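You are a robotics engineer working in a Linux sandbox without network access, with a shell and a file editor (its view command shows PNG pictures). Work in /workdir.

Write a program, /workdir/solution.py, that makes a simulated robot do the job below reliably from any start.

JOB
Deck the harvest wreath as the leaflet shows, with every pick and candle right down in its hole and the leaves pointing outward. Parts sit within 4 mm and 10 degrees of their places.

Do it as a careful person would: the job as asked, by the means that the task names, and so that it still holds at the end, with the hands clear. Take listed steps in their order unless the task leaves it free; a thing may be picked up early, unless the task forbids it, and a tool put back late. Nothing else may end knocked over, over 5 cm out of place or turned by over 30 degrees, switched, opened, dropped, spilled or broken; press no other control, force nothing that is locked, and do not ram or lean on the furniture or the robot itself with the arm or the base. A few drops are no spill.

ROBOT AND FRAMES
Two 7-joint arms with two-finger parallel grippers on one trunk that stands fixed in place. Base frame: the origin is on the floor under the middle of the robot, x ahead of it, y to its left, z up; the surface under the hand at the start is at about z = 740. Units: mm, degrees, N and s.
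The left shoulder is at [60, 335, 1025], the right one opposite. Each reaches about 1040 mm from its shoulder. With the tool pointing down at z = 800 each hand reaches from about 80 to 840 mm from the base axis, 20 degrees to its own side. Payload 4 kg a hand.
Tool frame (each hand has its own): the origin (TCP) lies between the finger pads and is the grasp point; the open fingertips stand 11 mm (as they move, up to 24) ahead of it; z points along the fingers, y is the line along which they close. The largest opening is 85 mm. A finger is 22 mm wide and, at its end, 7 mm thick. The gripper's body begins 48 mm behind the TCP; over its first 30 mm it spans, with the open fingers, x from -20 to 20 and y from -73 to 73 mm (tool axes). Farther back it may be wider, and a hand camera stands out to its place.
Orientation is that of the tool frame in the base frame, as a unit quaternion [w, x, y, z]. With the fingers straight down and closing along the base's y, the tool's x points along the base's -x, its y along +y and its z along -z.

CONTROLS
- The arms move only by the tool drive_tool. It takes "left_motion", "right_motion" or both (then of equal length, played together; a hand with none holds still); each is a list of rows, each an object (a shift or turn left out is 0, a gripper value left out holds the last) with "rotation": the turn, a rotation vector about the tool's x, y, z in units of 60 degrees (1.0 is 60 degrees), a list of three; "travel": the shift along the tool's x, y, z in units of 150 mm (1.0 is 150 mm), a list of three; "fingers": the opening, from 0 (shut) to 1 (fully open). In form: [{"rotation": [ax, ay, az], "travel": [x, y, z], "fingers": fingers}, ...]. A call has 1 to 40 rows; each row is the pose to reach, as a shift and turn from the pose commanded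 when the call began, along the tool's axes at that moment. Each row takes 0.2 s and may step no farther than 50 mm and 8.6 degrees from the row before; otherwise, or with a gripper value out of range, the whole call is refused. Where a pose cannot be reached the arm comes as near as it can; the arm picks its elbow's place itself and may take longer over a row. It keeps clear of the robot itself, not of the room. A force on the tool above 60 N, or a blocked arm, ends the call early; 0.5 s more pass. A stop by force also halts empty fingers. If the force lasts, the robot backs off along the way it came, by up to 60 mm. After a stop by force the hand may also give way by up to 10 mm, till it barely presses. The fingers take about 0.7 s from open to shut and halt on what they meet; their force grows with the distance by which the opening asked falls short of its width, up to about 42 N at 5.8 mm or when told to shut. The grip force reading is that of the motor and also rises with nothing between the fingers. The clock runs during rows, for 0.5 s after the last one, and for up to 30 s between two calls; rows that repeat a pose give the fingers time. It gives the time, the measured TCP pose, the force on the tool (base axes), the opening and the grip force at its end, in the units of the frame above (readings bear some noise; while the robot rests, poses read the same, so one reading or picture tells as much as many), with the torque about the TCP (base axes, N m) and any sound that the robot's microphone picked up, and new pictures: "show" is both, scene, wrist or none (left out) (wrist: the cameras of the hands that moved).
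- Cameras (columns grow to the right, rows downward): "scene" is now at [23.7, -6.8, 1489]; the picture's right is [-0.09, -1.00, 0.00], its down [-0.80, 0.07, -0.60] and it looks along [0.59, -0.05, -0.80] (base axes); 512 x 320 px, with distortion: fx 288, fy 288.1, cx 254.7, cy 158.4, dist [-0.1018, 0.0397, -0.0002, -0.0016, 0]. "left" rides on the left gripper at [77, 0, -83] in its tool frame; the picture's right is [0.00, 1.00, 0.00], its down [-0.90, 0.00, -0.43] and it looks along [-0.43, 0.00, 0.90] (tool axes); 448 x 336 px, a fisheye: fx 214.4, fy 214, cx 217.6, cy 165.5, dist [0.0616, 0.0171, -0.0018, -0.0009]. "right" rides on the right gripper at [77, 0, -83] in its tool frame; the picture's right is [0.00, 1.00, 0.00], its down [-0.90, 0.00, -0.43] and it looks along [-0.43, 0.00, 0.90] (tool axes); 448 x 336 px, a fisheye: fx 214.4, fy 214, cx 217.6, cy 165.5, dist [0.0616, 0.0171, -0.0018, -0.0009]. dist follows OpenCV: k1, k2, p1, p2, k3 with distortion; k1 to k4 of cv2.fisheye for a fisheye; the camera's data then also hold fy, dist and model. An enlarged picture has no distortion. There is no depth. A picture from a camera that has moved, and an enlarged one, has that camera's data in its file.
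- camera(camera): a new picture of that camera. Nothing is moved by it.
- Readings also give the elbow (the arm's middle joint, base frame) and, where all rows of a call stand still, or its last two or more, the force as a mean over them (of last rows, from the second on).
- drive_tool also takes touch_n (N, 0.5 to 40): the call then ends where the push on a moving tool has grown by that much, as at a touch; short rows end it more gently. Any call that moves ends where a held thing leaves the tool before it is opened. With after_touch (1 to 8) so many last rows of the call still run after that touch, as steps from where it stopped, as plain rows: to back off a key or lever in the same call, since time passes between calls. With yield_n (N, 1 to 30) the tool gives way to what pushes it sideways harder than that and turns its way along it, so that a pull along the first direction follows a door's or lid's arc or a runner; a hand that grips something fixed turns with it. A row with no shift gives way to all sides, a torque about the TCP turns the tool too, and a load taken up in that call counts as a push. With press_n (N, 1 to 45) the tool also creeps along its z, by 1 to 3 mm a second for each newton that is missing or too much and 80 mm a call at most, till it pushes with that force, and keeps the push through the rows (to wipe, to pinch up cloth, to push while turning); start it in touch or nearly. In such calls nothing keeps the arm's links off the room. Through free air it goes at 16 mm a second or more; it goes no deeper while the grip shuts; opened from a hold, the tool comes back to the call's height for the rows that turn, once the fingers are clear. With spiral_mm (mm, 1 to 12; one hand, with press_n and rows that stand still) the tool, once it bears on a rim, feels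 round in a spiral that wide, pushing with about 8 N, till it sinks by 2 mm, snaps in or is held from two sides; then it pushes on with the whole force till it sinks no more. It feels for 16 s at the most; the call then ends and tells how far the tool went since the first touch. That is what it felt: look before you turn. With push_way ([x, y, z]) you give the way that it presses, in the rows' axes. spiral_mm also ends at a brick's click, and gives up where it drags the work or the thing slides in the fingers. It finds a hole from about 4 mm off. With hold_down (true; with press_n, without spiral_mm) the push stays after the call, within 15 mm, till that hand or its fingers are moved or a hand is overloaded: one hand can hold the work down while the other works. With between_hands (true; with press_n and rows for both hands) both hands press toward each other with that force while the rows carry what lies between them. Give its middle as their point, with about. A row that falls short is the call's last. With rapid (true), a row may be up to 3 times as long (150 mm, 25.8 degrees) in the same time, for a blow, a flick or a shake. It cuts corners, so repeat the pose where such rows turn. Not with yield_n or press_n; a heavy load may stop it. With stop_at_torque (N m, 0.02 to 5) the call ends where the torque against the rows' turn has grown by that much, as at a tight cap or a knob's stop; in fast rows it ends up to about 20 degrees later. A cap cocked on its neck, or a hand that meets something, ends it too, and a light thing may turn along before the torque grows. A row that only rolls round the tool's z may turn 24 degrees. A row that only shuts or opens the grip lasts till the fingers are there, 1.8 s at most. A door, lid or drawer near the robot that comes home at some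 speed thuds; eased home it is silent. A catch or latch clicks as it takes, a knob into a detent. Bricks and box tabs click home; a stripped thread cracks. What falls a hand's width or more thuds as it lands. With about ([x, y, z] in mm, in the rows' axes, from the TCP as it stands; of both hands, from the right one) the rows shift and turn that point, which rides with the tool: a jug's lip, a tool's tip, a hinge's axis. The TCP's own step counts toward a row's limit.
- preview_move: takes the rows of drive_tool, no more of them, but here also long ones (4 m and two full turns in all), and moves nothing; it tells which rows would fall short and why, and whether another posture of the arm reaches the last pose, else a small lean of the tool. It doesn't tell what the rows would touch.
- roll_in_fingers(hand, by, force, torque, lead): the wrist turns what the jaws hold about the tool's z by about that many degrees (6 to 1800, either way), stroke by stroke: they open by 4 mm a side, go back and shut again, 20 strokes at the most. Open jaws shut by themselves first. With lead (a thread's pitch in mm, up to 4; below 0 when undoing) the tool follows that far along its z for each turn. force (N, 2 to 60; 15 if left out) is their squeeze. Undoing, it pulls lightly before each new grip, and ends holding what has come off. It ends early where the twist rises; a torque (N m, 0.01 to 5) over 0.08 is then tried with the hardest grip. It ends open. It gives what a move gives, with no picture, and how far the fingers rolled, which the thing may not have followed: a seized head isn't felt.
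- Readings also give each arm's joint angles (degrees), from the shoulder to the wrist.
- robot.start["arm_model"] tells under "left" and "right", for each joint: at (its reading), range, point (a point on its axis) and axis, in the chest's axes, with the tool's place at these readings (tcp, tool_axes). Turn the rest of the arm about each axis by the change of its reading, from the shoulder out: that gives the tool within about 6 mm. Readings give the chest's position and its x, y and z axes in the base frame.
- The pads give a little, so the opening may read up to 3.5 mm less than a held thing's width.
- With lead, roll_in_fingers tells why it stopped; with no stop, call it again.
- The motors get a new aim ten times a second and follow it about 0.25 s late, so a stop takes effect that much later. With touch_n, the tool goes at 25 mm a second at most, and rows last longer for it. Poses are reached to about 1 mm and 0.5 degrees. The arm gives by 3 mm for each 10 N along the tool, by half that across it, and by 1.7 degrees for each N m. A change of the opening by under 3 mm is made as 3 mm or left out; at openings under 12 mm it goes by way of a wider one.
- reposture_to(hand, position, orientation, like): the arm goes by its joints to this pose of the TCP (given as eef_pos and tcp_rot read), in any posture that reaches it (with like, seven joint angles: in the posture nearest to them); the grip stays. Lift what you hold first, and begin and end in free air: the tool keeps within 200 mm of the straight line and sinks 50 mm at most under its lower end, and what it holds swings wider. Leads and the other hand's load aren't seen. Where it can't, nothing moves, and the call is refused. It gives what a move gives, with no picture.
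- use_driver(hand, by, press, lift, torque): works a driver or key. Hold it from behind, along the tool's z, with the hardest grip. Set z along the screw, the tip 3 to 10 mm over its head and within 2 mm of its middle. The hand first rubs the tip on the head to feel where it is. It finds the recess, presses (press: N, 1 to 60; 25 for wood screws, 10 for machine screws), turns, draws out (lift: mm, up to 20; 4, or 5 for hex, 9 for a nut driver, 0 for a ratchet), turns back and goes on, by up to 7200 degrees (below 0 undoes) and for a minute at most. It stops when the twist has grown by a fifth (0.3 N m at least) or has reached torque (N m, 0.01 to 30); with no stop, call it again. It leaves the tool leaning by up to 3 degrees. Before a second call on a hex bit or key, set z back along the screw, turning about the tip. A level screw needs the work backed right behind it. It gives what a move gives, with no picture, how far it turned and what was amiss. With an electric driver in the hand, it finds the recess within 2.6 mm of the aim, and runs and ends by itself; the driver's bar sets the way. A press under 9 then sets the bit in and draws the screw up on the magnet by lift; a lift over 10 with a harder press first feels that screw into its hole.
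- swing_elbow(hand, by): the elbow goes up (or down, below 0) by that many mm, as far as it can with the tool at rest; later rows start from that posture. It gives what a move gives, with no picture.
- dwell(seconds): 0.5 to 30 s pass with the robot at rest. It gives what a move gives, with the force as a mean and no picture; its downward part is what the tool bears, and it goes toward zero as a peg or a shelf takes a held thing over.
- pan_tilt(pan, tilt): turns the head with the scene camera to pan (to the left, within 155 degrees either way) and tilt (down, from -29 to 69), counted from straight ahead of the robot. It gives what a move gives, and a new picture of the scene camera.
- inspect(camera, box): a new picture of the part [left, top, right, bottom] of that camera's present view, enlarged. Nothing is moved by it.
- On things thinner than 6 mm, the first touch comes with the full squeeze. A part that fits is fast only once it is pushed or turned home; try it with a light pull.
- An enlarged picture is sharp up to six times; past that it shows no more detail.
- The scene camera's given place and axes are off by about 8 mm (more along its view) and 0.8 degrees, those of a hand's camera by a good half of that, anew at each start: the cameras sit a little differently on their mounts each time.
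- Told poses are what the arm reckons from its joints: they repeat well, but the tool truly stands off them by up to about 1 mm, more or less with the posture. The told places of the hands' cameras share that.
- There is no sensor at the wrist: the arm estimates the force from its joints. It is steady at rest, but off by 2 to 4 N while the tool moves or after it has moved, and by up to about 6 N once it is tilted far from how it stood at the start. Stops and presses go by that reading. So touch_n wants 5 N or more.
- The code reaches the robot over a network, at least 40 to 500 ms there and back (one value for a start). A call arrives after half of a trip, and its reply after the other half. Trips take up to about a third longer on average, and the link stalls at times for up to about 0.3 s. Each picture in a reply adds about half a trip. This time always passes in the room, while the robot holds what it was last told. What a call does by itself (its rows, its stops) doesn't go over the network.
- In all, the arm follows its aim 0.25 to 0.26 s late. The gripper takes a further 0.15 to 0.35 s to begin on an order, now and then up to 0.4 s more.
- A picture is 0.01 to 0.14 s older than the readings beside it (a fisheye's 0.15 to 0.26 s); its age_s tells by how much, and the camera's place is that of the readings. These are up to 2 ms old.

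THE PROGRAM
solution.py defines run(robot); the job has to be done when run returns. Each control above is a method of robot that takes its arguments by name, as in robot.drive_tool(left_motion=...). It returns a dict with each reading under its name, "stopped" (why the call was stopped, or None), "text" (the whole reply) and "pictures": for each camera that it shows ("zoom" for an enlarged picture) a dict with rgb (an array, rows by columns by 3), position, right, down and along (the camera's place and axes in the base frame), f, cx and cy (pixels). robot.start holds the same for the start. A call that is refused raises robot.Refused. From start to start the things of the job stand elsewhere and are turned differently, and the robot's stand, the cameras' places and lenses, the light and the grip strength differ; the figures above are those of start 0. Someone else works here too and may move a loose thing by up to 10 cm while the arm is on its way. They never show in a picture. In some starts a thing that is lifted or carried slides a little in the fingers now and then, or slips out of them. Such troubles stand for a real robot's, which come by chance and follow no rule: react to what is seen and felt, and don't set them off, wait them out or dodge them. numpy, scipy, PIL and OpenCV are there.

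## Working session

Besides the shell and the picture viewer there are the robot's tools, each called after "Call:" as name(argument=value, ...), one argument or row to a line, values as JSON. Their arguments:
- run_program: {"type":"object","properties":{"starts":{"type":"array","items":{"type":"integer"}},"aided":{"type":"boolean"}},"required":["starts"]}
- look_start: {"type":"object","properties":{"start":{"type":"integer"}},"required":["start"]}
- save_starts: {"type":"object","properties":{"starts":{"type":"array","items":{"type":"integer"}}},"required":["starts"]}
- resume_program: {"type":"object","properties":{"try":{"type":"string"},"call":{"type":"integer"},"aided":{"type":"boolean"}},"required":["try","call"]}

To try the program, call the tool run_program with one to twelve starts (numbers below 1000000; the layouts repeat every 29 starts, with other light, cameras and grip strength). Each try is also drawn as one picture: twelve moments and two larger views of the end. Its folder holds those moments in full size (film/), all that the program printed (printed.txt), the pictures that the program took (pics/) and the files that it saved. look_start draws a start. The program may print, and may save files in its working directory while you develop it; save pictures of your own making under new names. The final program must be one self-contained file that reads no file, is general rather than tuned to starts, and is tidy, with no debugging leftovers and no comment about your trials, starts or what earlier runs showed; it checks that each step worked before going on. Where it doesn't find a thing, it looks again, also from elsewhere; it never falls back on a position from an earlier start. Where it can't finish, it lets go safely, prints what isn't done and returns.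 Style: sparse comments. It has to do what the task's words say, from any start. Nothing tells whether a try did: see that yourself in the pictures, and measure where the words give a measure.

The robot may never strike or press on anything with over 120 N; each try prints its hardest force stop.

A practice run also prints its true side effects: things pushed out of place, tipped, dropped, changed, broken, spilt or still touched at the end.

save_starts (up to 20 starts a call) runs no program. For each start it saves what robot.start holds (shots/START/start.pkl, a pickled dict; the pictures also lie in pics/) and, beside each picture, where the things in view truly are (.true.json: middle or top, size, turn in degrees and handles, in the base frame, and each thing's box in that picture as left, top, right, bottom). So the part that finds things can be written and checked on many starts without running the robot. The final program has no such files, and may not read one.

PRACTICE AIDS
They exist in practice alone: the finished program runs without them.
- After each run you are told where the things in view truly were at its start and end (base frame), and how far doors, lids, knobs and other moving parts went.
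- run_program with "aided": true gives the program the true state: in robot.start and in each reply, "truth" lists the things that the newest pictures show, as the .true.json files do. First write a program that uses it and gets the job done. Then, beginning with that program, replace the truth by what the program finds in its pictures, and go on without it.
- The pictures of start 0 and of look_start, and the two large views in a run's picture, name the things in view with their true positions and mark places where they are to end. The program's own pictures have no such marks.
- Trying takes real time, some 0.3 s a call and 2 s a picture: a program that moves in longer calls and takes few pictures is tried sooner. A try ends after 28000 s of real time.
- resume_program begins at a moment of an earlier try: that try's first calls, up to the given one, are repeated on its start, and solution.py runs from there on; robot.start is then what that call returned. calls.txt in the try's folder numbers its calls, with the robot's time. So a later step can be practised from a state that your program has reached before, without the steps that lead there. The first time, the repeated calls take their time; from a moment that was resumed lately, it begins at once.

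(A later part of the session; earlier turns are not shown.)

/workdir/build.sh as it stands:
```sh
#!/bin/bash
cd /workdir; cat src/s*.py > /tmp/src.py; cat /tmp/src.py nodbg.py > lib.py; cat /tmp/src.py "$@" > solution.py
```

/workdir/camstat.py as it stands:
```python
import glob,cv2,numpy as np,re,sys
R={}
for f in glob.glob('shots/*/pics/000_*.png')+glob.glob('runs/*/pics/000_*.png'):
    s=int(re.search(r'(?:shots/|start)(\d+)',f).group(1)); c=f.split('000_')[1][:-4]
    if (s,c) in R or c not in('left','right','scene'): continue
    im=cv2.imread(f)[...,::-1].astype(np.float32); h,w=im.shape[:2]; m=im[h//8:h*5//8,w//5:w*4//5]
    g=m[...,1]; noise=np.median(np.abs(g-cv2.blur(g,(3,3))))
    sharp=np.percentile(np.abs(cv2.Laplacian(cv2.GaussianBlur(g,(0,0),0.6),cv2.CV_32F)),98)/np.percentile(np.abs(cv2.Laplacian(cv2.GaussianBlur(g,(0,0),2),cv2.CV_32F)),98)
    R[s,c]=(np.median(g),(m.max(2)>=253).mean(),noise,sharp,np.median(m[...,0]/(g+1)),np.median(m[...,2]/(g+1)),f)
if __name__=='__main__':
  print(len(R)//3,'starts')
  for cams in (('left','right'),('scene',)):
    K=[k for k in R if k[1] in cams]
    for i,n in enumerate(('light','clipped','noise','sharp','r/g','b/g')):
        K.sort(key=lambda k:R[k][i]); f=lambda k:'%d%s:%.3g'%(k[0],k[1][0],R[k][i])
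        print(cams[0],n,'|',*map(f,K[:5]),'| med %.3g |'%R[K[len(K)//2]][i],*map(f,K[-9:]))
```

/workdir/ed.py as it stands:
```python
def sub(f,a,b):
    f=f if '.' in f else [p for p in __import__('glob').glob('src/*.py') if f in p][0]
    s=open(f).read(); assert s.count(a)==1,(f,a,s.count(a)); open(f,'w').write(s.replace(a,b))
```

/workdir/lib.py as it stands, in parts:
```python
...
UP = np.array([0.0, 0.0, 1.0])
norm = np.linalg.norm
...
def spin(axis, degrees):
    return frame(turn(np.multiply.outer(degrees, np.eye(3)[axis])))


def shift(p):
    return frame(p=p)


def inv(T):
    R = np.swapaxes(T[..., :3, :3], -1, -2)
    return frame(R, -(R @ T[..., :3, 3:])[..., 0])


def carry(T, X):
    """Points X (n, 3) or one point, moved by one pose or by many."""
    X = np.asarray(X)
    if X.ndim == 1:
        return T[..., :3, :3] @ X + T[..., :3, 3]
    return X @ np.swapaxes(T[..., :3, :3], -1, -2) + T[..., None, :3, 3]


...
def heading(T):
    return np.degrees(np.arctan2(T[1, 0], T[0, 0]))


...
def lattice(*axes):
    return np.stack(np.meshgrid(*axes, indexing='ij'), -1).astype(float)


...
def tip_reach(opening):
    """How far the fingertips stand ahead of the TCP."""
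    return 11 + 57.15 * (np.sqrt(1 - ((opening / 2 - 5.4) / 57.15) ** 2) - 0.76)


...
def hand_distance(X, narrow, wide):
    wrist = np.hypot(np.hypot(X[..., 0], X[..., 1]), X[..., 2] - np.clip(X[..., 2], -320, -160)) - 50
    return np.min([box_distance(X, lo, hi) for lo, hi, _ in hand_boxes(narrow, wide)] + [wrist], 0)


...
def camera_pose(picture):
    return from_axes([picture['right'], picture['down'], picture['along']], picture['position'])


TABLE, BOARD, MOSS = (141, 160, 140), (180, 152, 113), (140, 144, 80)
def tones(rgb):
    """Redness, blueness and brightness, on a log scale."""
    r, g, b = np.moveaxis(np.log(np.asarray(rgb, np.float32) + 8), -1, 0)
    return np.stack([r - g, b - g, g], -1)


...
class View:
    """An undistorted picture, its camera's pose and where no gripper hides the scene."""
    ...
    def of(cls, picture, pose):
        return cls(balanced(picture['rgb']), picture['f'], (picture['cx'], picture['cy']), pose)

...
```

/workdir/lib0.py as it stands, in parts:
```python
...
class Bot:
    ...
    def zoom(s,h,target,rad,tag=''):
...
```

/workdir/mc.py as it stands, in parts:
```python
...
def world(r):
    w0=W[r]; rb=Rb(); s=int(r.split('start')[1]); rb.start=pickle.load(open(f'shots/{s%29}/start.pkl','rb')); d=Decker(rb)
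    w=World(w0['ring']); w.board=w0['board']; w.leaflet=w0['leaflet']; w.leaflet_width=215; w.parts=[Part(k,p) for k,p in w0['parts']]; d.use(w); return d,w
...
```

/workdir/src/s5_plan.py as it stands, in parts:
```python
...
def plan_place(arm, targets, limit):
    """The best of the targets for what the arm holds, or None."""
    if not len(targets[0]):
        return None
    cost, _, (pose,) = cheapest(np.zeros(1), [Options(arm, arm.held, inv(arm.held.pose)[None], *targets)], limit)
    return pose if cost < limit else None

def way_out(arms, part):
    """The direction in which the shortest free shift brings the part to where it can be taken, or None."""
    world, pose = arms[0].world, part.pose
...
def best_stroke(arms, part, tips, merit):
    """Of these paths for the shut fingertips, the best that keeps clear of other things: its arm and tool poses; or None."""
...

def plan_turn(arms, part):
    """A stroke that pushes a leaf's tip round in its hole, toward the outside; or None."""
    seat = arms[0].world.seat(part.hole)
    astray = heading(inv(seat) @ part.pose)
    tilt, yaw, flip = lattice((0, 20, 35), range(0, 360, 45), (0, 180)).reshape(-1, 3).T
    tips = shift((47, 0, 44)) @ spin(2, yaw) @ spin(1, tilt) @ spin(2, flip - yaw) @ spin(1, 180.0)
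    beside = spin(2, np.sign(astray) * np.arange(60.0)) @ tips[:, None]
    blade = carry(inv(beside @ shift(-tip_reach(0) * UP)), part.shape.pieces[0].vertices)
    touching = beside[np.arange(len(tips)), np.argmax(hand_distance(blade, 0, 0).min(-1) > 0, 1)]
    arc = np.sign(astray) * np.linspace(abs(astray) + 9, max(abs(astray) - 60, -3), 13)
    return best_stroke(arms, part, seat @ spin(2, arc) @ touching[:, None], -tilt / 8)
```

```bash
cd /workdir && cat src/s7_job.py; cat hook1.py; cat t8.py; cat dev.py
```

```text
# ---------------------------------------------------------------- the job

def in_tool_frame(view, tool):
    return View(view.rgb, view.f, view.centre, inv(tool) @ view.pose, view.open)


class Decker(Bench):
    """Takes the parts one by one and sets them in."""

    def __init__(self, robot):
        super().__init__(robot)
        self.tries, self.reseated, self.mishaps = dict.fromkeys(SHAPES, 0), [], []
        self.last, self.busy_with = self.arms[0], None

    def mishaps_near(self, part, reach):
        return sum(norm(part.middle - place) < reach for place in self.mishaps)

    def confirm(self, arm, part, trust):
        """The part's pose as one more picture corrects it, or None if it is not there."""
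        shape, sunk = part.shape, self.world.sunk(part.pose)
        sight = Sight(arm.shoot(part.middle, shape.radius + 25), shape, part.middle, 0.5, slack=0.2)
        pose, (share,) = refine([sight], part.pose, sunk, (5, 4, 3, 2, 2), trust)
        dbg('confirm', part.kind, share, carry(pose, shape.anchor) - carry(part.pose, shape.anchor), shape.turned_by(pose, part.pose), view=(sight, pose, sunk), quiet=share > 0.65)
        needed = 0.5 * 0.75 ** self.mishaps_near(part, 4)
        return pose if share > needed and shape.moved_by(pose, part.pose) < 3.5 and shape.turned_by(pose, part.pose) < 8 else None

    def grip(self, arm, part, grasp):
        shape, world = part.shape, self.world
        arm.fingers(opening_at(world, part.pose @ grasp, part))
        arm.travel(part.pose @ grasp @ shift(-APPROACH * UP))
        lean = 0.2 if part.tilt < 0.1 else 1.5
        pose = self.confirm(arm, part, (1, 1, 0.7, lean, lean, 2))
        if pose is None:
            raise Trouble(f'the {shape.name} has moved')
        part.pose, tool = pose, pose @ grasp
        arm.dead_ends.append((tool, 25))
        arm.slide(tool @ shift(-40 * UP))
        if not arm.slide(tool, hold=2, touch_n=12) and norm(arm.tool[:3, 3] - tool[:3, 3]) > 3:
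            raise Trouble(f'the fingers met something at the {shape.name}')
        arm.fingers(0)
        dbg('grip', arm.opening, arm.readings[arm.side + '_contact_force'], (inv(tool) @ arm.tool)[:3, 3], quiet=True)
        if abs(arm.opening - shape.width) > 5:
            raise Trouble(f'the fingers missed the {shape.name}')
        arm.dead_ends.pop()
        held = inv(arm.tool) @ pose
        anchor = carry(held, shape.anchor)
        arm.held = Part(part.kind, shift((0, -anchor[1], 0)) @ swung(held, anchor, held[:3, 2] * (1, 0, 1)), 0.8)
        arm.held_at = arm.opening
        world.parts.remove(part)

    def let_go(self, arm):
        part = self.busy_with = arm.held
        part.pose, arm.held = arm.tool @ part.pose, None
        self.world.parts.append(part)
        arm.fingers(opening_at(self.world, arm.tool, part))
        arm.withdraw(APPROACH)
        return part

    def own_sight(self, arm):
        part = arm.held
        view = arm.shoot(carry(arm.tool, part.middle), part.shape.radius + 25)
        return Sight(in_tool_frame(view, arm.tool), part.shape, part.middle, 0.35, slack=0.3)

    def sits_as_known(self, arm):
        """Checks the part in the fingers with the hand's own camera, and corrects its pose a little."""
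        part, sight = arm.held, self.own_sight(arm)
        pose, (share,) = refine([sight], part.pose, 0, (6, 4, 3, 2, 2), (0.7, 0.5, 0.7, 2, 1, 3))
        dbg('own', share, part.shape.moved_by(pose, part.pose), part.shape.turned_by(pose, part.pose), pose[:3, 3] - part.pose[:3, 3], view=(sight, pose, 0), held=(arm, part.pose, pose), quiet=share > 0.75 * part.quality)
        if share < 0.75 * part.quality or part.shape.moved_by(pose, part.pose) > 1.8 or part.shape.turned_by(pose, part.pose) > 6:
            part.quality = min(share, part.quality)
            return False
        part.pose = pose
        return True

    def station(self, arm):
        """Two poses in which the hand shows its part, and from where the other hand looks at it."""
        place, other = carry(self.world.board, (-BOARD_SIZE[0] - 75, 0, 130)) * (1, 0, 1), arm.other
        yaw, down, roll = lattice((90, 70, 50), (18, 26), (0, 30, -30, 60, -60)).reshape(-1, 3).T
        sights = shift(place - 25 * UP) @ spin(2, yaw * arm.sign) @ spin(1, 90 + down) @ spin(2, roll - 90)
        posts = sights @ shift(-205 * UP) @ spin(0, -24.0) @ inv(other.mount)
        Q, slack = other.chain.solve(posts)
        best = np.argmax(np.minimum(slack, 25) + 2 * np.minimum(other.clearance(Q), 25) - down / 2 - np.abs(roll) / 10 + yaw / 20)
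        tools = shift(place) @ spin(2, yaw[best] * arm.sign + np.arange(0, 360, 90)) @ spin(1, 180.0)
        Q, slack = arm.chain.solve(tools)
        order = np.argsort(np.abs(Q[:, 6] - arm.joints[6]) + 1000 * (slack < 5))
        return [tools[order[0]], next(tools[i] for i in order if (i - order[0]) % 2)], posts[best]

    def measure(self, arm):
        """Finds with both hands' cameras how the part lies in the fingers."""
        part, shape = arm.held, arm.held.shape
        tools, post = self.station(arm)
        views = []
        for tool in tools:
            arm.travel(tool)
            arm.other.travel(post, gap=8)
            views.append(in_tool_frame(arm.other.shoot(carry(arm.tool, part.middle), shape.radius + 35), arm.tool))
        own = self.own_sight(arm)
        sights = [Sight(view, shape, part.middle, 0.4, slack=0.7) for view in views] + [own]
        coarse = [Sight(view, shape, part.middle, 1.3) for view in views + [own.view]]
        pivot = shift(carry(part.pose, shape.anchor))
        x, z, lean = lattice(range(-9, 10, 3), range(-12, 16, 3), range(-90, 91, 10)).reshape(-1, 3).T
        poses = shift(np.c_[x, 0 * x, z]) @ pivot @ spin(1, lean) @ inv(pivot) @ part.pose
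        scores = np.array([sum(sight.evidence(pose, 0) for sight in coarse) for pose in poses])
        fits = [refine(sights, pose, 0, (5, 4, 3, 2, 2, 1.5)) for pose in [part.pose, *poses[np.argsort(-scores)[:3]]]]
        pose, shares = max(fits, key=lambda fit: sum(sight.evidence(fit[0], 0) for sight in sights) + 1500 * fit[1].mean())
        dbg('measure', shares, pose[:3, 3] - part.pose[:3, 3], shape.turned_by(pose, part.pose), held=(arm, part.pose, pose))
        for sight in sights: dbg(view=(sight, pose, 0))
        if shares.mean() < 0.45:
            raise Trouble(f'the {shape.name} was not made out in the fingers')
        unmoved = shape.moved_by(pose, part.pose) < 1.5 and shape.turned_by(pose, part.pose) < 5
        part.pose, part.quality = pose, min(shares[-1], part.quality if unmoved else 0.8)

    def insert(self, arm, seat, feel_around):
        """Sets the held part in. False if it is still in the fingers."""
        world, part, depth = self.world, arm.held, arm.held.shape.depth
        hole = norm(world.mouths() - seat[:3, 3], axis=1).argmin()
        in_ring, tool = inv(world.ring) @ shift(-UP) @ seat, seat @ inv(part.pose)
        arm.travel(arm.raised(tool @ shift(-90 * UP), 90 * (1 + tool[2, 2])))
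        if not self.follow_ring(arm.shoot(world.mouths()[hole], 115)):
            self.find_ring_again(arm)
        if not self.sits_as_known(arm):
            return False
        tool = world.ring @ in_ring @ inv(part.pose)
        arm.travel(shift((depth + 16) * UP) @ tool)
        for aside in [np.zeros(3), *1.8 * circle(5)][:6 if feel_around else 1]:
            if arm.slide(shift(aside + (depth + 4) * UP) @ tool, step=6.0, hold=2, touch_n=9):
                arm.slide(shift(aside - 1.5 * UP) @ tool, step=3.0, touch_n=9)
            if 2 < arm.tool[2, 3] - tool[2, 3] < depth - 2.8:
                dbg('firm', hole, arm.tool[2, 3] - tool[2, 3])
                arm.slide(shift(aside - 1.5 * UP) @ tool, step=3.0, touch_n=18)
            short = arm.tool[2, 3] - tool[2, 3]
            dbg('insert', hole, short, arm.tool[:2, 3] - tool[:2, 3], arm.readings[arm.side + '_contact_force'], quiet=short < 2.5)
            if short < depth - 7:
                self.let_go(arm)
                part.pose = world.seat(hole)
                pose = self.confirm(arm, part, (2, 2, 2, 3, 3, 8))
                if pose is None:
                    self.review(part)
                else:
                    part.hole, part.pose = hole, pose
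                return True
            arm.slide(shift(7 * UP) @ arm.tool, step=4.0)
        arm.slide(shift(15 * UP) @ arm.tool)
        return False

    def lay_down(self, arm):
        world, part = self.world, arm.held
        pose = plan_place(arm, rests(world, part), 40)
        if pose is None:
            reach = max(carry(part.pose, part.shape.surface)[:, 2].max(), 25)
            tools = shift(free_spot(world, part) + (reach + 3) * UP) @ spin(2, np.arange(0, 360, 30)) @ spin(1, 180.0)
            pins = (tools @ part.pose)[:, :3, 3] - carry(tools, part.middle)
            tool = tools[np.argmax(pins @ (-0.6, arm.sign, 0) - 999 * (arm.chain.solve(tools)[1] < 5))]
        else:
            tool = pose @ inv(part.pose)
        arm.travel(shift(35 * UP) @ tool)
        arm.slide(tool, touch_n=7)
        self.review(self.let_go(arm))

    def stroke(self, part, arm, tools):
        """Pushes the part with the shut fingertips, and looks at what came of it."""
        dbg('STROKE', part.kind, part.middle, arm.side, angle(tools[0, :3, 2], -UP), tools[-1, :3, 3] - tools[0, :3, 3])
        arm.fingers(0)
        arm.travel(shift(APPROACH * UP) @ tools[0])
        arm.slide(shift(20 * UP) @ tools[0])
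        arm.slide(tools[0], step=3.0, touch_n=6)
        dbg(' touch', arm.tool[:3, 3] - tools[0, :3, 3], arm.readings[arm.side + '_contact_force'])
        arm.drive(shift(max(arm.tool[2, 3] - tools[0, 2, 3] - 2.5, 0) * UP) @ tools, touch_n=12)
        dbg(' stroked', arm.tool[:3, 3] - tools[-1, :3, 3], arm.readings[arm.side + '_contact_force'])
        arm.slide(shift(45 * UP) @ arm.tool, step=7.0)
        self.review(part)

    def fill(self, loose):
        """Brings one of these parts into the ring, or at least into a better pose."""
        world = self.world
        part = min(loose, key=lambda part: (self.mishaps_near(part, 30), -np.sign(part.middle[1]) * self.last.sign, part.tilt))
        self.busy_with = part
        limit = (12 if part.shape.round else 24) + 3 * self.tries[part.kind]
        self.tries[part.kind] += 1
        direct = plan_pick(self.arms, part, seats(world, part), limit)
        plan = direct or plan_pick(self.arms, part, rests(world, part), 60) or plan_pick(self.arms, part, None, 60)
        if plan is None:
            plan = self.mishaps_near(part, 60) and not world.sunk(part.pose) and plan_drag(self.arms, part)
            if not plan:
                raise Trouble(f'there is no room to take the {part.shape.name}')
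            return self.stroke(part, *plan)
        arm = self.last = plan[0]
        dbg('PICK', part.kind, part.middle, part.tilt, arm.side, angle((part.pose @ plan[1])[:3, 2], -UP), clearance_at(world, (part.pose @ plan[1])[None], part), 'direct' if direct else 'REST')
        self.grip(arm, part, plan[1])
        sunk = world.sunk(part.pose)
        if not arm.slide(shift((sunk + 20) * UP) @ arm.tool, step=7.0):
            raise Trouble(f'the {part.shape.name} did not come free')
        pin_unsure = not sunk and 'pumpkin' in part.shape.name
        for attempt in range(4 if direct else 0):
            if attempt or pin_unsure:
                self.measure(arm)
            seat = plan_place(arm, seats(world, arm.held), limit + 6)
            if seat is None:
                break
            if self.insert(arm, seat, feel_around=attempt > 0):
                self.tries[part.kind] = 0
                return
        dbg('lay down')
        self.lay_down(arm)

    def reseat(self, part):
        """Turns a part in its hole and pushes it down. It is not pulled out, as the ring might come with it."""
        world, self.busy_with = self.world, part
        self.reseated.append(part.hole)
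        plan = world.seating(part)[2] > 5 and plan_turn(self.arms, part)
        if plan:
            return self.stroke(part, *plan)
        seat = world.seat(part.hole)
        if part.shape.round:
            seat = seat @ spin(2, heading(inv(seat) @ part.pose))
        plan = plan_pick(self.arms, part, (seat @ spins(part.shape), 0.0), 60)
        if plan is None:
            raise Trouble(f'there is no room to put the {part.shape.name} right')
        arm, grasp = plan
        dbg('RESEAT', part.kind, part.hole, world.seating(part), arm.side, angle((part.pose @ grasp)[:3, 2], -UP), clearance_at(world, (part.pose @ grasp)[None], part))
        self.grip(arm, part, grasp)
        arm.slide(shift(-1.5 * UP) @ seat @ inv(arm.held.pose), step=3.0, hold=2, touch_n=12)
        self.review(self.let_go(arm))

    def check(self):
        """Looks the wreath over, and takes a closer look at what does not seem to sit right."""
        world = self.world
        seated = [part for part in world.parts if part.hole is not None]
        arm = min(self.arms, key=lambda arm: norm(arm.tool[:3, 3] - world.ring[:3, 3]))
        views = list(arm.looks(world.ring[:3, 3] + 20 * UP, 165, 310, 3))
        if world.empty_holes() and not any(self.follow_ring(view) for view in views):
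            self.find_ring_again(arm)
            views = list(arm.looks(world.ring[:3, 3] + 20 * UP, 165, 310, 3))
        for part in seated:
            seat = world.seat(part.hole)
            sights = [Sight(view, part.shape, carry(seat, part.shape.middle), 0.5, slack=0.5) for view in views]
            pose, shares = refine(sights, seat, part.shape.depth, trust=(3, 3, 3, 4, 4, 10))
            part.quality = shares.mean() if views else 0.0
            if part.quality > 0.4:
                part.pose = pose
        seen = [part for part in seated if part.quality > 0.4]
        if len(seen) < len(seated) / 2:
            raise Trouble('the wreath was not made out')
        if not world.empty_holes():
            collars = np.array([carry(part.pose, part.shape.depth * UP) for part in seen])
            world.ring = adjust_ring(world.ring, [part.hole for part in seen], collars)
        for part in seated:
            dbg('seat', part.kind, part.hole, world.seating(part), part.quality, quiet=part in seen and world.sits_right(part))
            if part not in seen or not world.sits_right(part):
                self.review(part)

    def free_hand(self, arm):
        """Lays down what the hand holds, or draws it back from what it is near."""
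        if arm.held and arm.opening < 3:
            part = self.busy_with = arm.held
            part.pose, arm.held = arm.tool @ part.pose, None
            part.pose[2, 3] += self.world.table + 20 - part.middle[2]
            self.world.parts.append(part)
        if arm.held:
            self.lay_down(arm)
        elif arm.clearance(arm.joints[None])[0] < 12:
            arm.fingers(arm.opening + 10)
            arm.withdraw(APPROACH)

    def recover(self):
        """Frees the hands and finds again what may have moved."""
        for arm in self.arms:
            self.free_hand(arm)
        if self.busy_with in self.world.parts:
            self.mishaps.append(self.busy_with.middle)
            self.review(self.busy_with)
        self.busy_with = None

    def advance(self, kinds):
        """Does the next thing that these kinds of parts need. False if there is none."""
        world = self.world
        if not world.loose(kinds):
            self.check()
        askew = [part for part in world.parts
                 if part.hole is not None and self.reseated.count(part.hole) < 5 and not world.sits_right(part)]
        if world.loose(kinds):
            self.fill(world.loose(kinds))
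        elif askew:
            self.reseat(askew[0])
        else:
            return False
        return True

    def complete(self, kinds):
        """Works on till all parts of these kinds are seen in their holes."""
        troubled = False
        for _ in range(30):
            try:
                if troubled:
                    self.recover()
                    troubled = False
                if not self.advance(kinds):
                    break
            except Trouble as trouble:
                print(f'Trying again, as {trouble}.')
                troubled = True
        if self.world.empty_holes(kinds):
            raise Trouble('a step could not be finished')

    def deck(self):
        self.set_up()
        for kinds in itertools.accumulate(STEPS):
            self.search(kinds, self.world.ring[:3, 3])
            self.complete(kinds)

    def finish(self):
        for arm in self.arms:
            try:
                self.free_hand(arm)
                arm.travel(arm.home)
            except Trouble as trouble:
                print(f'The {arm.side} arm stays where it is, as {trouble}.')
        done = [part.hole for part in self.world.parts if part.hole is not None and self.world.sits_right(part)]
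        left = [SHAPES[kind].name for hole, kind in enumerate(PATTERN) if hole not in done]
        print('Not in place: ' + ', '.join(left) + '.' if left else 'The wreath is decked.')


def run(robot):
    decker = Decker(robot)
    try:
        decker.deck()
    except Trouble as trouble:
        print(f'Stopped, as {trouble}.')
    finally:
        decker.finish()


# ---- practice only: sets parts down in awkward places and one leaf askew, to exercise the recovery
STATE['tmax']=3400
TODO={'pumpkin':[((0,35,0),(0,1,0))],'cone':[((-118,-118,0),(0.707,0.707,0))],'candle':[((-165,60,-9),(1,0,0)),((-112,122,0),(0.707,-0.707,0))],'leaf':['askew']}
_fill=Decker.fill
def fill(self,loose):
    G=globals(); w=self.world; name=loose[0].shape.name.split()[-1]
    if not TODO[name]: return _fill(self,loose)
    job=TODO[name].pop(); keep={k:G[k] for k in('seats','free_spot','way_out')}
    try:
        if job=='askew':
            G['seats']=lambda world,part:(keep['seats'](world,part)[0]@spin(2,20.),0.0)
            dbg('HOOK askew'); return _fill(self,[min(loose,key=lambda p:p.tilt)])
        spot=carry(w.board,np.array(job[0],float)); way=w.board[:3,:3]@np.array(job[1],float)
        G['seats']=lambda world,part:(np.zeros((0,4,4)),0.0); G['free_spot']=lambda world,part:spot; G['way_out']=lambda arms,part:way
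        SHAPES['candle'].rests=(90,)
        dbg('HOOK set down',name,spot)
        part=min(loose,key=lambda p:p.tilt); _fill(self,[part])
        for _ in range(2):
            part=min(w.loose([part.kind]),key=lambda p:norm(p.middle-spot)); self.busy_with=part
            self.mishaps.append(part.middle); self.drag(part)
        self.mishaps=[]
        dbg('HOOK done')
        part=min(w.loose([part.kind]),key=lambda p:norm(p.middle-spot))
    finally:
        G.update(keep); SHAPES['candle'].rests=(0,90)
    _fill(self,[part])
Decker.fill=fill
from off import *
import time,lib
for run in ('019_start88','018_start79'):
    d,L=offline(run); w=d.world; w.ring=L['ring']; w.parts=[]
    for k,p,h in L['parts']:
        q=Part(k,w.seat(h)); q.hole=h; w.parts.append(q)
    for q in w.parts:
        if not q.shape.round:
            out=[]; keep=q.pose
            for yaw in (10,-10,20,-20,40,-40,170):
                seat=w.seat(q.hole); q.pose=seat@spin(2,float(yaw))@shift(18*UP)@spin(1,4.)@shift(-18*UP)
                r=plan_turn(d.arms,q)
                if r:
                    X=carry(inv(r[1][0])@q.pose,q.shape.surface); X2=carry(inv(r[1][-1])@seat@shift(18*UP)@spin(1,4.)@shift(-18*UP),q.shape.surface)
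                    out.append('%s%d:%.0f/%.0f/%.1f'%(r[0].side[0],round(angle(r[1][0,:3,2],-UP)),w.hand_clearance(r[1],0,0,q).min(),hand_distance(X,0,0).min(),hand_distance(X2,0,0).min()))
                else: out.append('-')
            q.pose=keep; print(run,q.kind,q.hole,*out)

# ---- dev only
import pickle, time, traceback
np.set_printoptions(precision=2,suppress=True,linewidth=220)
LOG=[]; FITS=[]; OUT=open('dbg.txt','w'); STATE={}
def pack(v):
    return dict(jpg=cv2.imencode('.jpg',np.clip(v.rgb,0,255).astype(np.uint8),[1,97,cv2.IMWRITE_JPEG_SAMPLING_FACTOR,cv2.IMWRITE_JPEG_SAMPLING_FACTOR_444])[1],f=v.f,centre=v.centre,pose=v.pose.copy(),open=cv2.imencode('.png',v.open)[1])
HELD=[]
def dbg(*a,view=None,quiet=False,held=None):
    t=STATE['d'].arms[0].readings['t']
    if t>STATE.get('tmax',2200): STATE['tmax']=1e9; raise SystemError('dev time limit')
    if held is not None: HELD.append(dict(tag=a[0],t=t,kind=held[0].held.kind,side=held[0].side,tool=held[0].tool,prior=held[1].copy(),pose=held[2].copy(),truth=STATE.get('truth'),f=len(FITS)))
    if view is not None:
        s,pose,sunk=view; kind=[k for k in SHAPES if SHAPES[k] is s.shape][0]
        FITS.append(dict(view=pack(s.view),pose=pose,sunk=sunk,kind=kind,t=t,tag=a[0] if a else 'measure',slack=s.slack,grain=s.grain))
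    if a:
        f=lambda x: ('%.2f'%x if isinstance(x,(float,np.floating)) else str(np.array(x)) if isinstance(x,list) else str(x))
        OUT.write(('#' if quiet else '')+'%5.0f c%3.0f v%d f%d '%(t,time.process_time(),len(LOG),len(FITS))+' '.join(map(f,a))+'\n'); OUT.flush()
_shoot=Arm.shoot
def shoot(self,target,radius):
    v=_shoot(self,target,radius)
    import sys
    tag=[f.name for f in traceback.extract_stack() if f.name not in('shoot','looks')][-1]
    LOG.append(dict(view=pack(v),side=self.side,target=np.array(target),radius=radius,t=self.readings['t'],tool=self.tool,other=self.other.tool,opening=self.opening,oopening=self.other.opening,tag=tag,error=self.error.copy()))
    return v
Arm.shoot=shoot
_init=Bench.__init__
def init(self,robot):
    STATE['d']=self; _init(self,robot)
    class R:
        def __getattr__(s,n): return getattr(robot,n)
        def inspect(s,**k):
            r=robot.inspect(**k); STATE['truth']=r.get('truth'); return r
    for a in self.arms: a.robot=R()
    self.robot=R()
Bench.__init__=init
_tinit=Trouble.__init__
def tinit(self,*a): _tinit(self,*a); dbg('TROUBLE',*a)
Trouble.__init__=tinit
_call=Arm.call
def call(self,control,**k):
    def c(**k):
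        r=control(**k)
        if r['stopped'] or 'reach' in r['text']: dbg('  stop',self.side,(r['stopped'] or '')[:90],'REACH' if 'reach' in r['text'] else '',self.tool[:3,3],quiet='touch_n' in k)
        return r
    return _call(self,c,**k)
Arm.call=call
_add=Bench.add
def add(self,p):
    r=_add(self,p)
    if p is not None and (not r or self.arms[0].readings['t']>STATE.get('surveyed',1e9)): dbg('add',r,p.kind,p.middle,p.tilt,p.quality,p.evidence)
    return r
Bench.add=add
_su=Bench.set_up
def set_up(self):
    _su(self); STATE['surveyed']=self.arms[0].readings['t']; w=self.world
    dbg('set up',w.ring[:3,3],heading(w.ring),len(w.parts),*[a.bias[:3,3] for a in self.arms],*[a.offset[:3,3] for a in self.arms])
    STATE['w0']=dict(ring=w.ring,board=w.board,leaflet=w.leaflet,parts=[(p.kind,p.pose) for p in w.parts])
Bench.set_up=set_up
_run=run
def run(robot):
    try:
        try: _run(robot)
        except SystemError as e: print(e); return
        d=STATE['d']
        if 1:
            v=d.overview(carry(d.world.leaflet@spin(1,30.),np.array([0,0,150.])),260); cv2.imwrite('leaflet.jpg',np.clip(v.rgb,0,255).astype(np.uint8)[...,::-1])
            STATE['final']=[]
            for off,r in (((0,0,0),500),((0,-110,0),90),((0,110,0),90),((100,0,0),90),((-100,0,0),90)):
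                d.overview(d.world.ring[:3,3]+off,r); STATE['final'].append(STATE.get('truth'))
            v=d.overview(d.world.ring[:3,3],230); cv2.imwrite('end.jpg',np.clip(v.rgb,0,255).astype(np.uint8)[...,::-1])
    finally:
        w=STATE['d'].world; dbg('END')
        pickle.dump(dict(log=LOG,fits=FITS,held=HELD,final=STATE.get('final'),w0=STATE.get('w0'),ring=w.ring,parts=[(p.kind,p.pose,p.hole) for p in w.parts]),open('log.pkl','wb'))
```

```bash
cd /workdir && cat ed.py off.py show.sh && python - <<'EOF'
from ed import sub
a=open('src/s5_plan.py').read()
i=a.index('def plan_turn')
new='''def plan_turn(arms, part):
    """A stroke that pushes a leaf's tip round in its hole, toward the outside; or None."""
    seat = arms[0].world.seat(part.hole)
    astray = heading(inv(seat) @ part.pose)
    radius, tilt, yaw, flip = lattice((46, 50), (0, 20, 35), range(0, 360, 45), (0, 180)).reshape(-1, 4).T
    tips = shift(np.outer(radius, (1, 0, 0)) + 44 * UP) @ spin(2, yaw) @ spin(1, tilt) @ spin(2, flip - yaw) @ spin(1, 180.0)
    circling = seat @ spin(2, astray + np.sign(astray) * np.arange(60.0)) @ tips[:, None] @ shift(-tip_reach(0) * UP)
    gaps = hand_distance(carry(inv(circling) @ part.pose, part.shape.pieces[0].vertices), 0, 0).min(-1)
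    touch, clear = np.argmax(gaps > 0, 1), np.argmax(gaps > 3.5, 1)
    arcs = astray + np.sign(astray) * np.linspace(clear, touch - min(abs(astray) + 2, 60), 13).T
    return best_stroke(arms, part, seat @ spin(2, arcs) @ tips[:, None], np.where((touch > 4) & (clear > 0), -tilt / 8, -np.inf))


'''
open('src/s5_plan.py','w').write(a[:i]+new)
a=open('src/s5_plan.py').read()
a=a.replace("    return pose if cost < limit else None\n\ndef way_out","    return pose if cost < limit else None\n\n\ndef way_out")
open('src/s5_plan.py','w').write(a)
EOF
./build.sh dev.py; export OMP_NUM_THREADS=1; time python t8.py
```

```text
def sub(f,a,b):
    f=f if '.' in f else [p for p in __import__('glob').glob('src/*.py') if f in p][0]
    s=open(f).read(); assert s.count(a)==1,(f,a,s.count(a)); open(f,'w').write(s.replace(a,b))
from sf import *
np.set_printoptions(precision=1,suppress=True,linewidth=200)
class Rb: pass
def offline(run,v=None):
    """Decker with the run's first world; arms posed as at view v"""
    s=int(run.split('start')[1]); L=runlog(run)
    rb=Rb(); rb.start=pickle.load(open(f'shots/{s%29}/start.pkl','rb')); d=Decker(rb)
    w0=L['w0']; w=World(w0['ring']); w.board=w0['board']; w.leaflet=w0['leaflet']; w.leaflet_width=215; w.parts=[Part(k,p) for k,p in w0['parts']]; d.use(w)
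    if v is not None:
        e=L['log'][v]
        for a in d.arms: put(a,e['tool'] if a.side==e['side'] else e['other'],e['opening'] if a.side==e['side'] else e['oopening'])
    return d,L
def put(a,T,opening=None,Q=None):
    x,y,z,w=Rotation.from_matrix(T[:3,:3]).as_quat(); r=a.readings
    r[a.side+'_tcp_rot']=[w,x,y,z]; r[a.side+'_eef_pos']=T[:3,3]; r[a.side+'_joint angles']=a.chain.solve(T[None])[0][0] if Q is None else Q
    if opening is not None: r[a.side+'_opening']=opening
show () 
{ 
    awk -v a=$2 -v b=$3 '{t=$1; sub("#","",t); if (t=="") t=$2; if (t+0>=a && t+0<=b) print}' runs/$1/dbg.txt | sed 's/  */ /g' | cut -c1-${4:-170}
}Traceback (most recent call last):
  File "/workdir/t8.py", line 12, in <module>
    r=plan_turn(d.arms,q)
  File "/workdir/lib.py", line 1422, in plan_turn
    return best_stroke(arms, part, seat @ spin(2, arcs) @ tips[:, None], np.where((touch > 4) & (clear > 0), -tilt / 8, -np.inf))
                                          ~~~~^^^^^^^^^
  File "/workdir/lib.py", line 39, in spin
    return frame(turn(np.multiply.outer(degrees, np.eye(3)[axis])))
                 ~~~~^^^^^^^^^^^^^^^^^^^^^^^^^^^^^^^^^^^^^^^^^^^^^
  File "/workdir/lib.py", line 24, in turn
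    return Rotation.from_rotvec(np.asarray(degrees, float), degrees=True).as_matrix()
           ~~~~~~~~~~~~~~~~~~~~^^^^^^^^^^^^^^^^^^^^^^^^^^^^^^^^^^^^^^^^^^
  File "scipy/spatial/transform/_rotation.pyx", line 1280, in scipy.spatial.transform._rotation.Rotation.from_rotvec
ValueError: Expected `rot_vec` to have shape (3,) or (N, 3), got (96, 13, 3)

real	0m0.605s
user	0m0.435s
sys	0m0.140s
```

```bash
cd /workdir && python - <<'EOF'
from ed import sub
sub('s1',"    return Rotation.from_rotvec(np.asarray(degrees, float), degrees=True).as_matrix()","    return Rotation.from_rotvec(np.reshape(degrees, (-1, 3)), degrees=True).as_matrix().reshape(np.shape(degrees) + (3,))")
EOF
./build.sh dev.py; export OMP_NUM_THREADS=1; time python t8.py
```

```text
019_start88 red 1 r20:3/4/-0.7 r0:2/4/-0.2 r20:-1/4/-1.0 r0:-1/4/-0.2 - - r0:-0/4/30.8
019_start88 yellow 13 l0:5/4/-0.2 l0:2/4/-0.2 l20:15/4/-1.1 l20:15/4/-1.1 l20:7/4/-1.1 - l0:-0/4/30.8
019_start88 yellow 5 r0:5/4/-0.2 r0:2/4/-0.2 r20:15/4/-1.1 r20:14/4/-1.1 r20:7/4/-1.1 r20:7/4/-1.1 r20:2/4/32.8
019_start88 red 9 l0:5/4/-0.2 l0:2/4/-0.2 l20:15/4/-1.1 l20:14/4/-1.1 l20:7/4/-1.1 l20:7/4/-1.1 l20:2/4/32.8
018_start79 yellow 5 r0:5/4/-0.2 r0:2/4/-0.2 r20:15/4/-1.1 r20:14/4/-1.1 r20:8/4/-1.1 r20:7/4/-1.1 r0:-0/4/30.8
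018_start79 red 1 r35:-3/4/-1.1 - - - - - r35:-3/4/32.7
018_start79 yellow 13 l0:5/4/-0.2 l20:4/4/-1.0 l20:14/4/-1.6 - l20:5/4/-1.6 - l20:-1/4/34.0
018_start79 red 9 l0:5/4/-0.2 l0:2/4/-0.2 l20:15/4/-1.1 l20:14/4/-1.1 l20:7/4/-1.1 l20:7/4/-1.1 l0:-0/4/30.8
real	0m20.663s
user	0m19.896s
sys	0m0.765s
```

```bash
cd /workdir && cat camstat2.py | head -40; ls runs/019_start90 runs/019_start90/pics | head -40; ls shots/136 shots/136/pics; python - <<'EOF'
import cv2,numpy as np,glob
ims=[cv2.imread(p) for p in ['shots/136/pics/000_left.png','shots/136/pics/000_right.png','shots/140/pics/000_right.png']]
fs=sorted(glob.glob('runs/019_start90/pics/*.png')); print(len(fs))
z=[f for f in fs if 'zoom' in f]
ims+= [cv2.resize(cv2.imread(f),(448,336)) for f in (z[1],z[6],z[8])]
cv2.imwrite('v/a.png',np.vstack([np.hstack(ims[:3]),np.hstack(ims[3:])]))
EOF
```

```text
import glob,cv2,numpy as np,re,json
from camstat import R
np.set_printoptions(precision=2,suppress=True,linewidth=200)
X=np.stack(np.meshgrid(np.arange(250,430,10),np.arange(-450,451,15),[740]),-1).reshape(-1,3).astype(float)
S={}
for k,v in R.items():
    f=v[-1]; j=json.load(open(f[:-3]+'json')); im=cv2.imread(f)[...,::-1].astype(np.float32)
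    x=(X-j['position'])@np.array([j['right'],j['down'],j['along']]).T
    if k[1]=='scene': uv=x[:,:2]/x[:,2:]*j['f']*0.97+(j['cx'],j['cy'])
    else:
        r=np.linalg.norm(x[:,:2],axis=1); th=np.arctan2(r,x[:,2]); uv=x[:,:2]/r[:,None]*(th*(1+j['dist'][0]*th**2))[:,None]*j['f']+(j['cx'],j['cy'])
    ok=(uv[:,0]>30)&(uv[:,0]<im.shape[1]-30)&(uv[:,1]>10)&(uv[:,1]<(im.shape[0]-10 if k[1]=='scene' else 190))
    if ok.sum()<30: continue
    c=np.median(im[uv[ok,1].astype(int),uv[ok,0].astype(int)],0)
    g=im[...,1]; sub=g[:, :] if k[1]=='scene' else g[190:330,40:410]
    gr=lambda s:np.percentile(np.hypot(*np.gradient(cv2.GaussianBlur(sub,(0,0),s))),99)
    S[k]=(c[1],np.log(c[0]/c[1]),np.log(c[2]/c[1]),gr(0.4)/gr(2.5))
for cams in (('left','right'),('scene',)):
    K=[k for k in S if k[1] in cams]; print(len(K))
    for i,n in enumerate(('light','r/g','b/g','sharp')):
        K.sort(key=lambda k:S[k][i]); f=lambda k:'%d%s:%.3g'%(k[0],k[1][0],S[k][i])
        print(cams[0],n,'|',*map(f,K[:6]),'|',np.percentile([S[k][i] for k in K],[5,50,95]),'|',*map(f,K[-6:]))
runs/019_start90:
calls.txt
dbg.txt
end.jpg
film
film.png
leaflet.jpg
log.pkl
pics
printed.txt
solution.py

runs/019_start90/pics:
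000_left.json
000_left.png
000_right.json
000_right.png
000_scene.json
000_scene.png
003_zoom.json
003_zoom.png
007_zoom.json
007_zoom.png
013_zoom.json
013_zoom.png
018_zoom.json
018_zoom.png
022_zoom.json
022_zoom.png
028_zoom.json
028_zoom.png
032_zoom.json
032_zoom.png
038_zoom.json
038_zoom.png
042_zoom.json
042_zoom.png
046_zoom.json
046_zoom.png
050_zoom.json
shots/136:
pics
start.pkl

shots/136/pics:
000_left.json
000_left.png
000_left.true.json
000_right.json
000_right.png
000_right.true.json
000_scene.json
000_scene.png
000_scene.true.json
52
```

View /workdir/v/a.png

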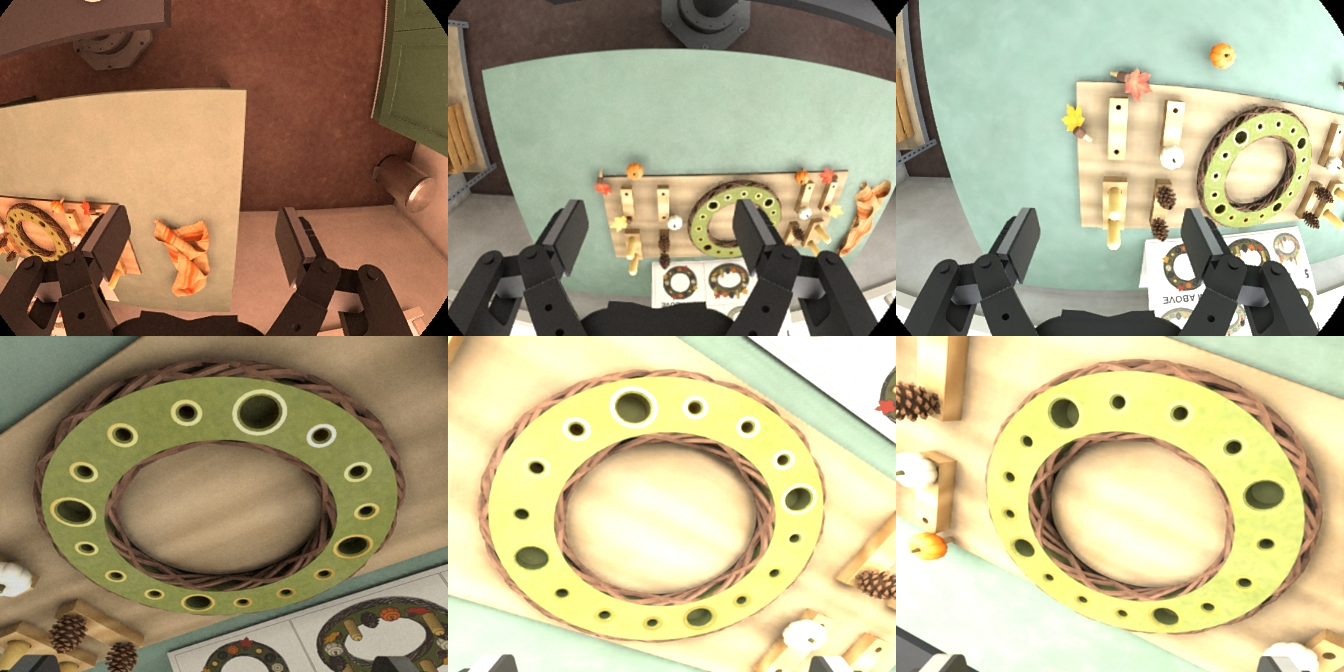

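```bash
cd /workdir && python - <<'EOF'
from ed import sub
sub('s2','''def balanced(rgb):
    """The picture without its colour cast, judged by the table, the board and the moss."""
    usual, gain = np.array([TABLE, BOARD, MOSS], float), np.ones(3)
''','''def colour_gain(rgb):
    """The gain that roughly undoes a camera's colour cast, from a picture of the table, the board and the moss."""
    apart = (tones(rgb[::12, ::12]).reshape(-1, 1, 3) - tones([TABLE, BOARD, MOSS]))[..., :2]
    casts = lattice(*[np.linspace(-0.5, 0.5, 33)] * 2).reshape(-1, 2)
    red, blue = max(casts, key=lambda cast: np.cbrt((norm(apart - cast, axis=-1) < 0.045).mean(0)).sum() - norm(cast) / 2)
    return np.exp([-red, 0, -blue])


def balanced(rgb, gain):
    """The picture without its colour cast, starting from a rough gain."""
    usual = np.array([TABLE, BOARD, MOSS], float)
''')
sub('s2','''    def of(cls, picture, pose):
        return cls(balanced(picture['rgb']), picture['f']''','''    def of(cls, picture, pose, gain):
        return cls(balanced(picture['rgb'], gain), picture['f']''')
sub('s4','''        self.told_pairs, self.dead_ends = [], []
''','''        self.gain, self.sees = None, True
        self.told_pairs, self.dead_ends = [], []
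''')
sub('s4','''        view = View.of(picture, self.offset @ camera_pose(picture) @ self.error)
''','''        if self.gain is None:
            self.gain = colour_gain(picture['rgb'])
        view = View.of(picture, self.offset @ camera_pose(picture) @ self.error, self.gain)
''')
sub('s6','''        return View.of(picture, camera_pose(picture))''','''        return View.of(picture, camera_pose(picture), colour_gain(picture['rgb']))''')
EOF
./build.sh dev.py; cat > t10.py <<'EOF'
from lib import *
import glob,json,time
np.set_printoptions(precision=2,suppress=True,linewidth=200)
# first zooms of each camera in the logged runs, with synthetic casts
out=[]
for run in sorted(glob.glob('runs/01[4789]_start*')):
    fs=sorted(glob.glob(run+'/pics/*zoom.png'))
    for n,f in (('scene',fs[0]),('left',fs[1]),('right',fs[5])):
        rgb=cv2.imread(f)[...,::-1]; t=time.time()
        g=colour_gain(rgb); t=time.time()-t
        ref=np.log(np.median((balanced(rgb,np.ones(3))+1e-3)/(rgb+1e-3),(0,1))); ref-=ref[1]
        errs=[np.abs(np.log(g)-ref).max()]
        for c in ((0.34,0,-0.2),(-0.3,0,0.25),(0.25,0,0.25),(-0.25,0,-0.25)):
            r2=np.clip(rgb*np.exp(c)*0.95,0,255).astype(np.uint8)
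            got=np.log(np.median((balanced(r2,colour_gain(r2))+1e-3)/(r2+1e-3),(0,1))); got-=got[1]
            errs.append(np.abs(got+c-ref).max())
        out.append(errs)
        if max(errs)>0.1: print(run,n,rgb.shape,np.log(g),ref,np.array(errs))
print(len(out),np.percentile(out,[50,95],axis=0),t)
EOF
export OMP_NUM_THREADS=1; time python t10.py
```

```text
runs/014_start59 left (448, 448, 3) [-0.06  0.    0.03] [-0.05  0.    0.02] [0.01 0.31 0.01 0.06 0.02]
runs/014_start59 right (448, 448, 3) [-0.03  0.    0.  ] [-0.01  0.   -0.  ] [0.02 0.15 0.01 0.03 0.01]
runs/014_start61 scene (320, 512, 3) [-0.03  0.    0.  ] [-0.03  0.    0.01] [0.01 0.15 0.02 0.03 0.01]
runs/014_start61 left (448, 448, 3) [-0.03  0.   -0.03] [-0.01  0.   -0.03] [0.02 0.13 0.01 0.03 0.01]
runs/014_start62 scene (320, 512, 3) [-0.03  0.    0.  ] [-0.03  0.    0.  ] [0.   0.11 0.02 0.03 0.01]
runs/014_start62 left (448, 448, 3) [ 0.    0.   -0.03] [-0.01  0.   -0.05] [0.01 0.1  0.01 0.02 0.01]
runs/014_start63 left (448, 448, 3) [0. 0. 0.] [0.01 0.   0.  ] [0.01 0.13 0.01 0.02 0.01]
runs/014_start63 right (448, 448, 3) [-0.03  0.    0.  ] [-0.02  0.    0.02] [0.02 0.25 0.01 0.04 0.01]
runs/014_start65 right (448, 448, 3) [0. 0. 0.] [ 0.02  0.   -0.01] [0.02 0.11 0.01 0.02 0.01]
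runs/014_start68 right (448, 448, 3) [ 0.    0.   -0.03] [ 0.02  0.   -0.03] [0.02 0.11 0.01 0.02 0.01]
runs/017_start69 scene (320, 512, 3) [0.   0.   0.03] [-0.02  0.    0.01] [0.02 0.11 0.02 0.02 0.01]
runs/017_start69 left (448, 448, 3) [ 0.    0.   -0.03] [ 0.02  0.   -0.03] [0.02 0.13 0.   0.02 0.01]
runs/017_start70 left (448, 448, 3) [0. 0. 0.] [ 0.    0.   -0.02] [0.02 0.25 0.01 0.04 0.01]
runs/017_start70 right (448, 448, 3) [-0.03  0.    0.  ] [-0.04  0.   -0.01] [0.01 0.13 0.01 0.03 0.  ]
runs/017_start71 left (448, 448, 3) [ 0.    0.   -0.03] [ 0.01  0.   -0.03] [0.01 0.24 0.01 0.04 0.02]
runs/017_start72 left (448, 448, 3) [0. 0. 0.] [0.01 0.   0.01] [0.01 0.1  0.   0.02 0.  ]
runs/017_start72 right (448, 448, 3) [0. 0. 0.] [ 0.01  0.   -0.  ] [0.01 0.18 0.01 0.04 0.01]
runs/017_start73 left (448, 448, 3) [0. 0. 0.] [ 0.01  0.   -0.01] [0.01 0.14 0.   0.03 0.01]
runs/017_start73 right (448, 448, 3) [-0.03  0.    0.  ] [-0.03  0.    0.01] [0.01 0.3  0.01 0.07 0.01]
runs/017_start74 scene (320, 512, 3) [ 0.    0.   -0.03] [ 0.    0.   -0.02] [0.01 0.17 0.06 0.04 0.02]
runs/017_start74 left (448, 448, 3) [0. 0. 0.] [ 0.01  0.   -0.  ] [0.01 0.12 0.01 0.03 0.01]
runs/017_start74 right (448, 448, 3) [0. 0. 0.] [-0.02  0.   -0.01] [0.02 0.19 0.01 0.04 0.02]
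runs/017_start75 left (448, 448, 3) [0. 0. 0.] [ 0.  0. -0.] [0.   0.17 0.   0.03 0.01]
runs/017_start76 left (448, 448, 3) [ 0.03  0.   -0.06] [ 0.05  0.   -0.06] [0.02 0.11 0.01 0.02 0.01]
runs/017_start77 left (448, 448, 3) [0. 0. 0.] [-0.    0.   -0.02] [0.02 0.13 0.   0.03 0.01]
runs/017_start78 scene (320, 512, 3) [0.03 0.   0.  ] [ 0.02  0.   -0.01] [0.01 0.19 0.08 0.04 0.03]
runs/017_start78 right (448, 448, 3) [ 0.    0.   -0.03] [ 0.02  0.   -0.01] [0.02 0.11 0.01 0.02 0.01]
runs/018_start79 scene (320, 512, 3) [ 0.    0.   -0.03] [-0.01  0.   -0.01] [0.02 0.11 0.04 0.03 0.01]
runs/018_start79 left (448, 448, 3) [ 0.03  0.   -0.06] [ 0.05  0.   -0.05] [0.02 0.1  0.01 0.02 0.01]
runs/018_start79 right (448, 448, 3) [-0.06  0.    0.03] [-0.07  0.    0.05] [0.02 0.12 0.   0.03 0.01]
runs/018_start80 scene (320, 512, 3) [0. 0. 0.] [-0.01  0.    0.  ] [0.01 0.16 0.05 0.04 0.01]
runs/018_start80 left (448, 448, 3) [-0.03  0.    0.  ] [-0.03  0.    0.01] [0.01 0.11 0.01 0.03 0.01]
runs/018_start80 right (448, 448, 3) [-0.03  0.    0.03] [-0.04  0.    0.03] [0.   0.16 0.01 0.04 0.01]
runs/018_start81 scene (320, 512, 3) [0. 0. 0.] [-0.02  0.    0.01] [0.02 0.19 0.04 0.05 0.02]
runs/018_start81 right (448, 448, 3) [0.   0.   0.06] [-0.    0.    0.06] [0.01 0.11 0.   0.02 0.01]
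runs/018_start82 right (448, 448, 3) [0. 0. 0.] [ 0.02  0.   -0.01] [0.02 0.11 0.01 0.02 0.01]
runs/018_start83 left (448, 448, 3) [0. 0. 0.] [-0.01  0.    0.01] [0.01 0.27 0.01 0.05 0.02]
runs/018_start83 right (448, 448, 3) [-0.03  0.    0.  ] [-0.02  0.    0.02] [0.02 0.18 0.01 0.04 0.01]
runs/018_start84 scene (320, 512, 3) [0. 0. 0.] [-0.02  0.    0.01] [0.02 0.13 0.03 0.03 0.01]
runs/018_start84 right (448, 448, 3) [-0.03  0.    0.  ] [-0.03  0.    0.02] [0.02 0.12 0.01 0.03 0.01]
runs/018_start86 right (448, 448, 3) [0. 0. 0.] [-0.01  0.   -0.01] [0.01 0.18 0.01 0.04 0.02]
runs/018_start87 left (448, 448, 3) [-0.03  0.    0.  ] [-0.02  0.    0.02] [0.02 0.39 0.01 0.14 0.02]
runs/019_start89 left (448, 448, 3) [ 0.    0.   -0.03] [ 0.01  0.   -0.01] [0.02 0.13 0.01 0.03 0.01]
runs/019_start90 scene (320, 512, 3) [-0.06  0.    0.03] [-0.07  0.    0.03] [0.   0.21 0.02 0.05 0.01]
runs/019_start90 right (448, 448, 3) [-0.03  0.    0.  ] [-0.    0.    0.06] [0.06 0.33 0.15 0.22 0.22]
runs/019_start91 scene (320, 512, 3) [-0.03  0.   -0.03] [-0.02  0.   -0.01] [0.02 0.15 0.04 0.03 0.02]
runs/019_start91 left (448, 448, 3) [0. 0. 0.] [ 0.02  0.   -0.01] [0.02 0.11 0.01 0.02 0.01]
99 [[0.01 0.09 0.01 0.02 0.01]
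 [0.03 0.25 0.04 0.05 0.02]] 0.13766050338745117
real	1m14.464s
user	1m12.697s
sys	0m1.676s
```

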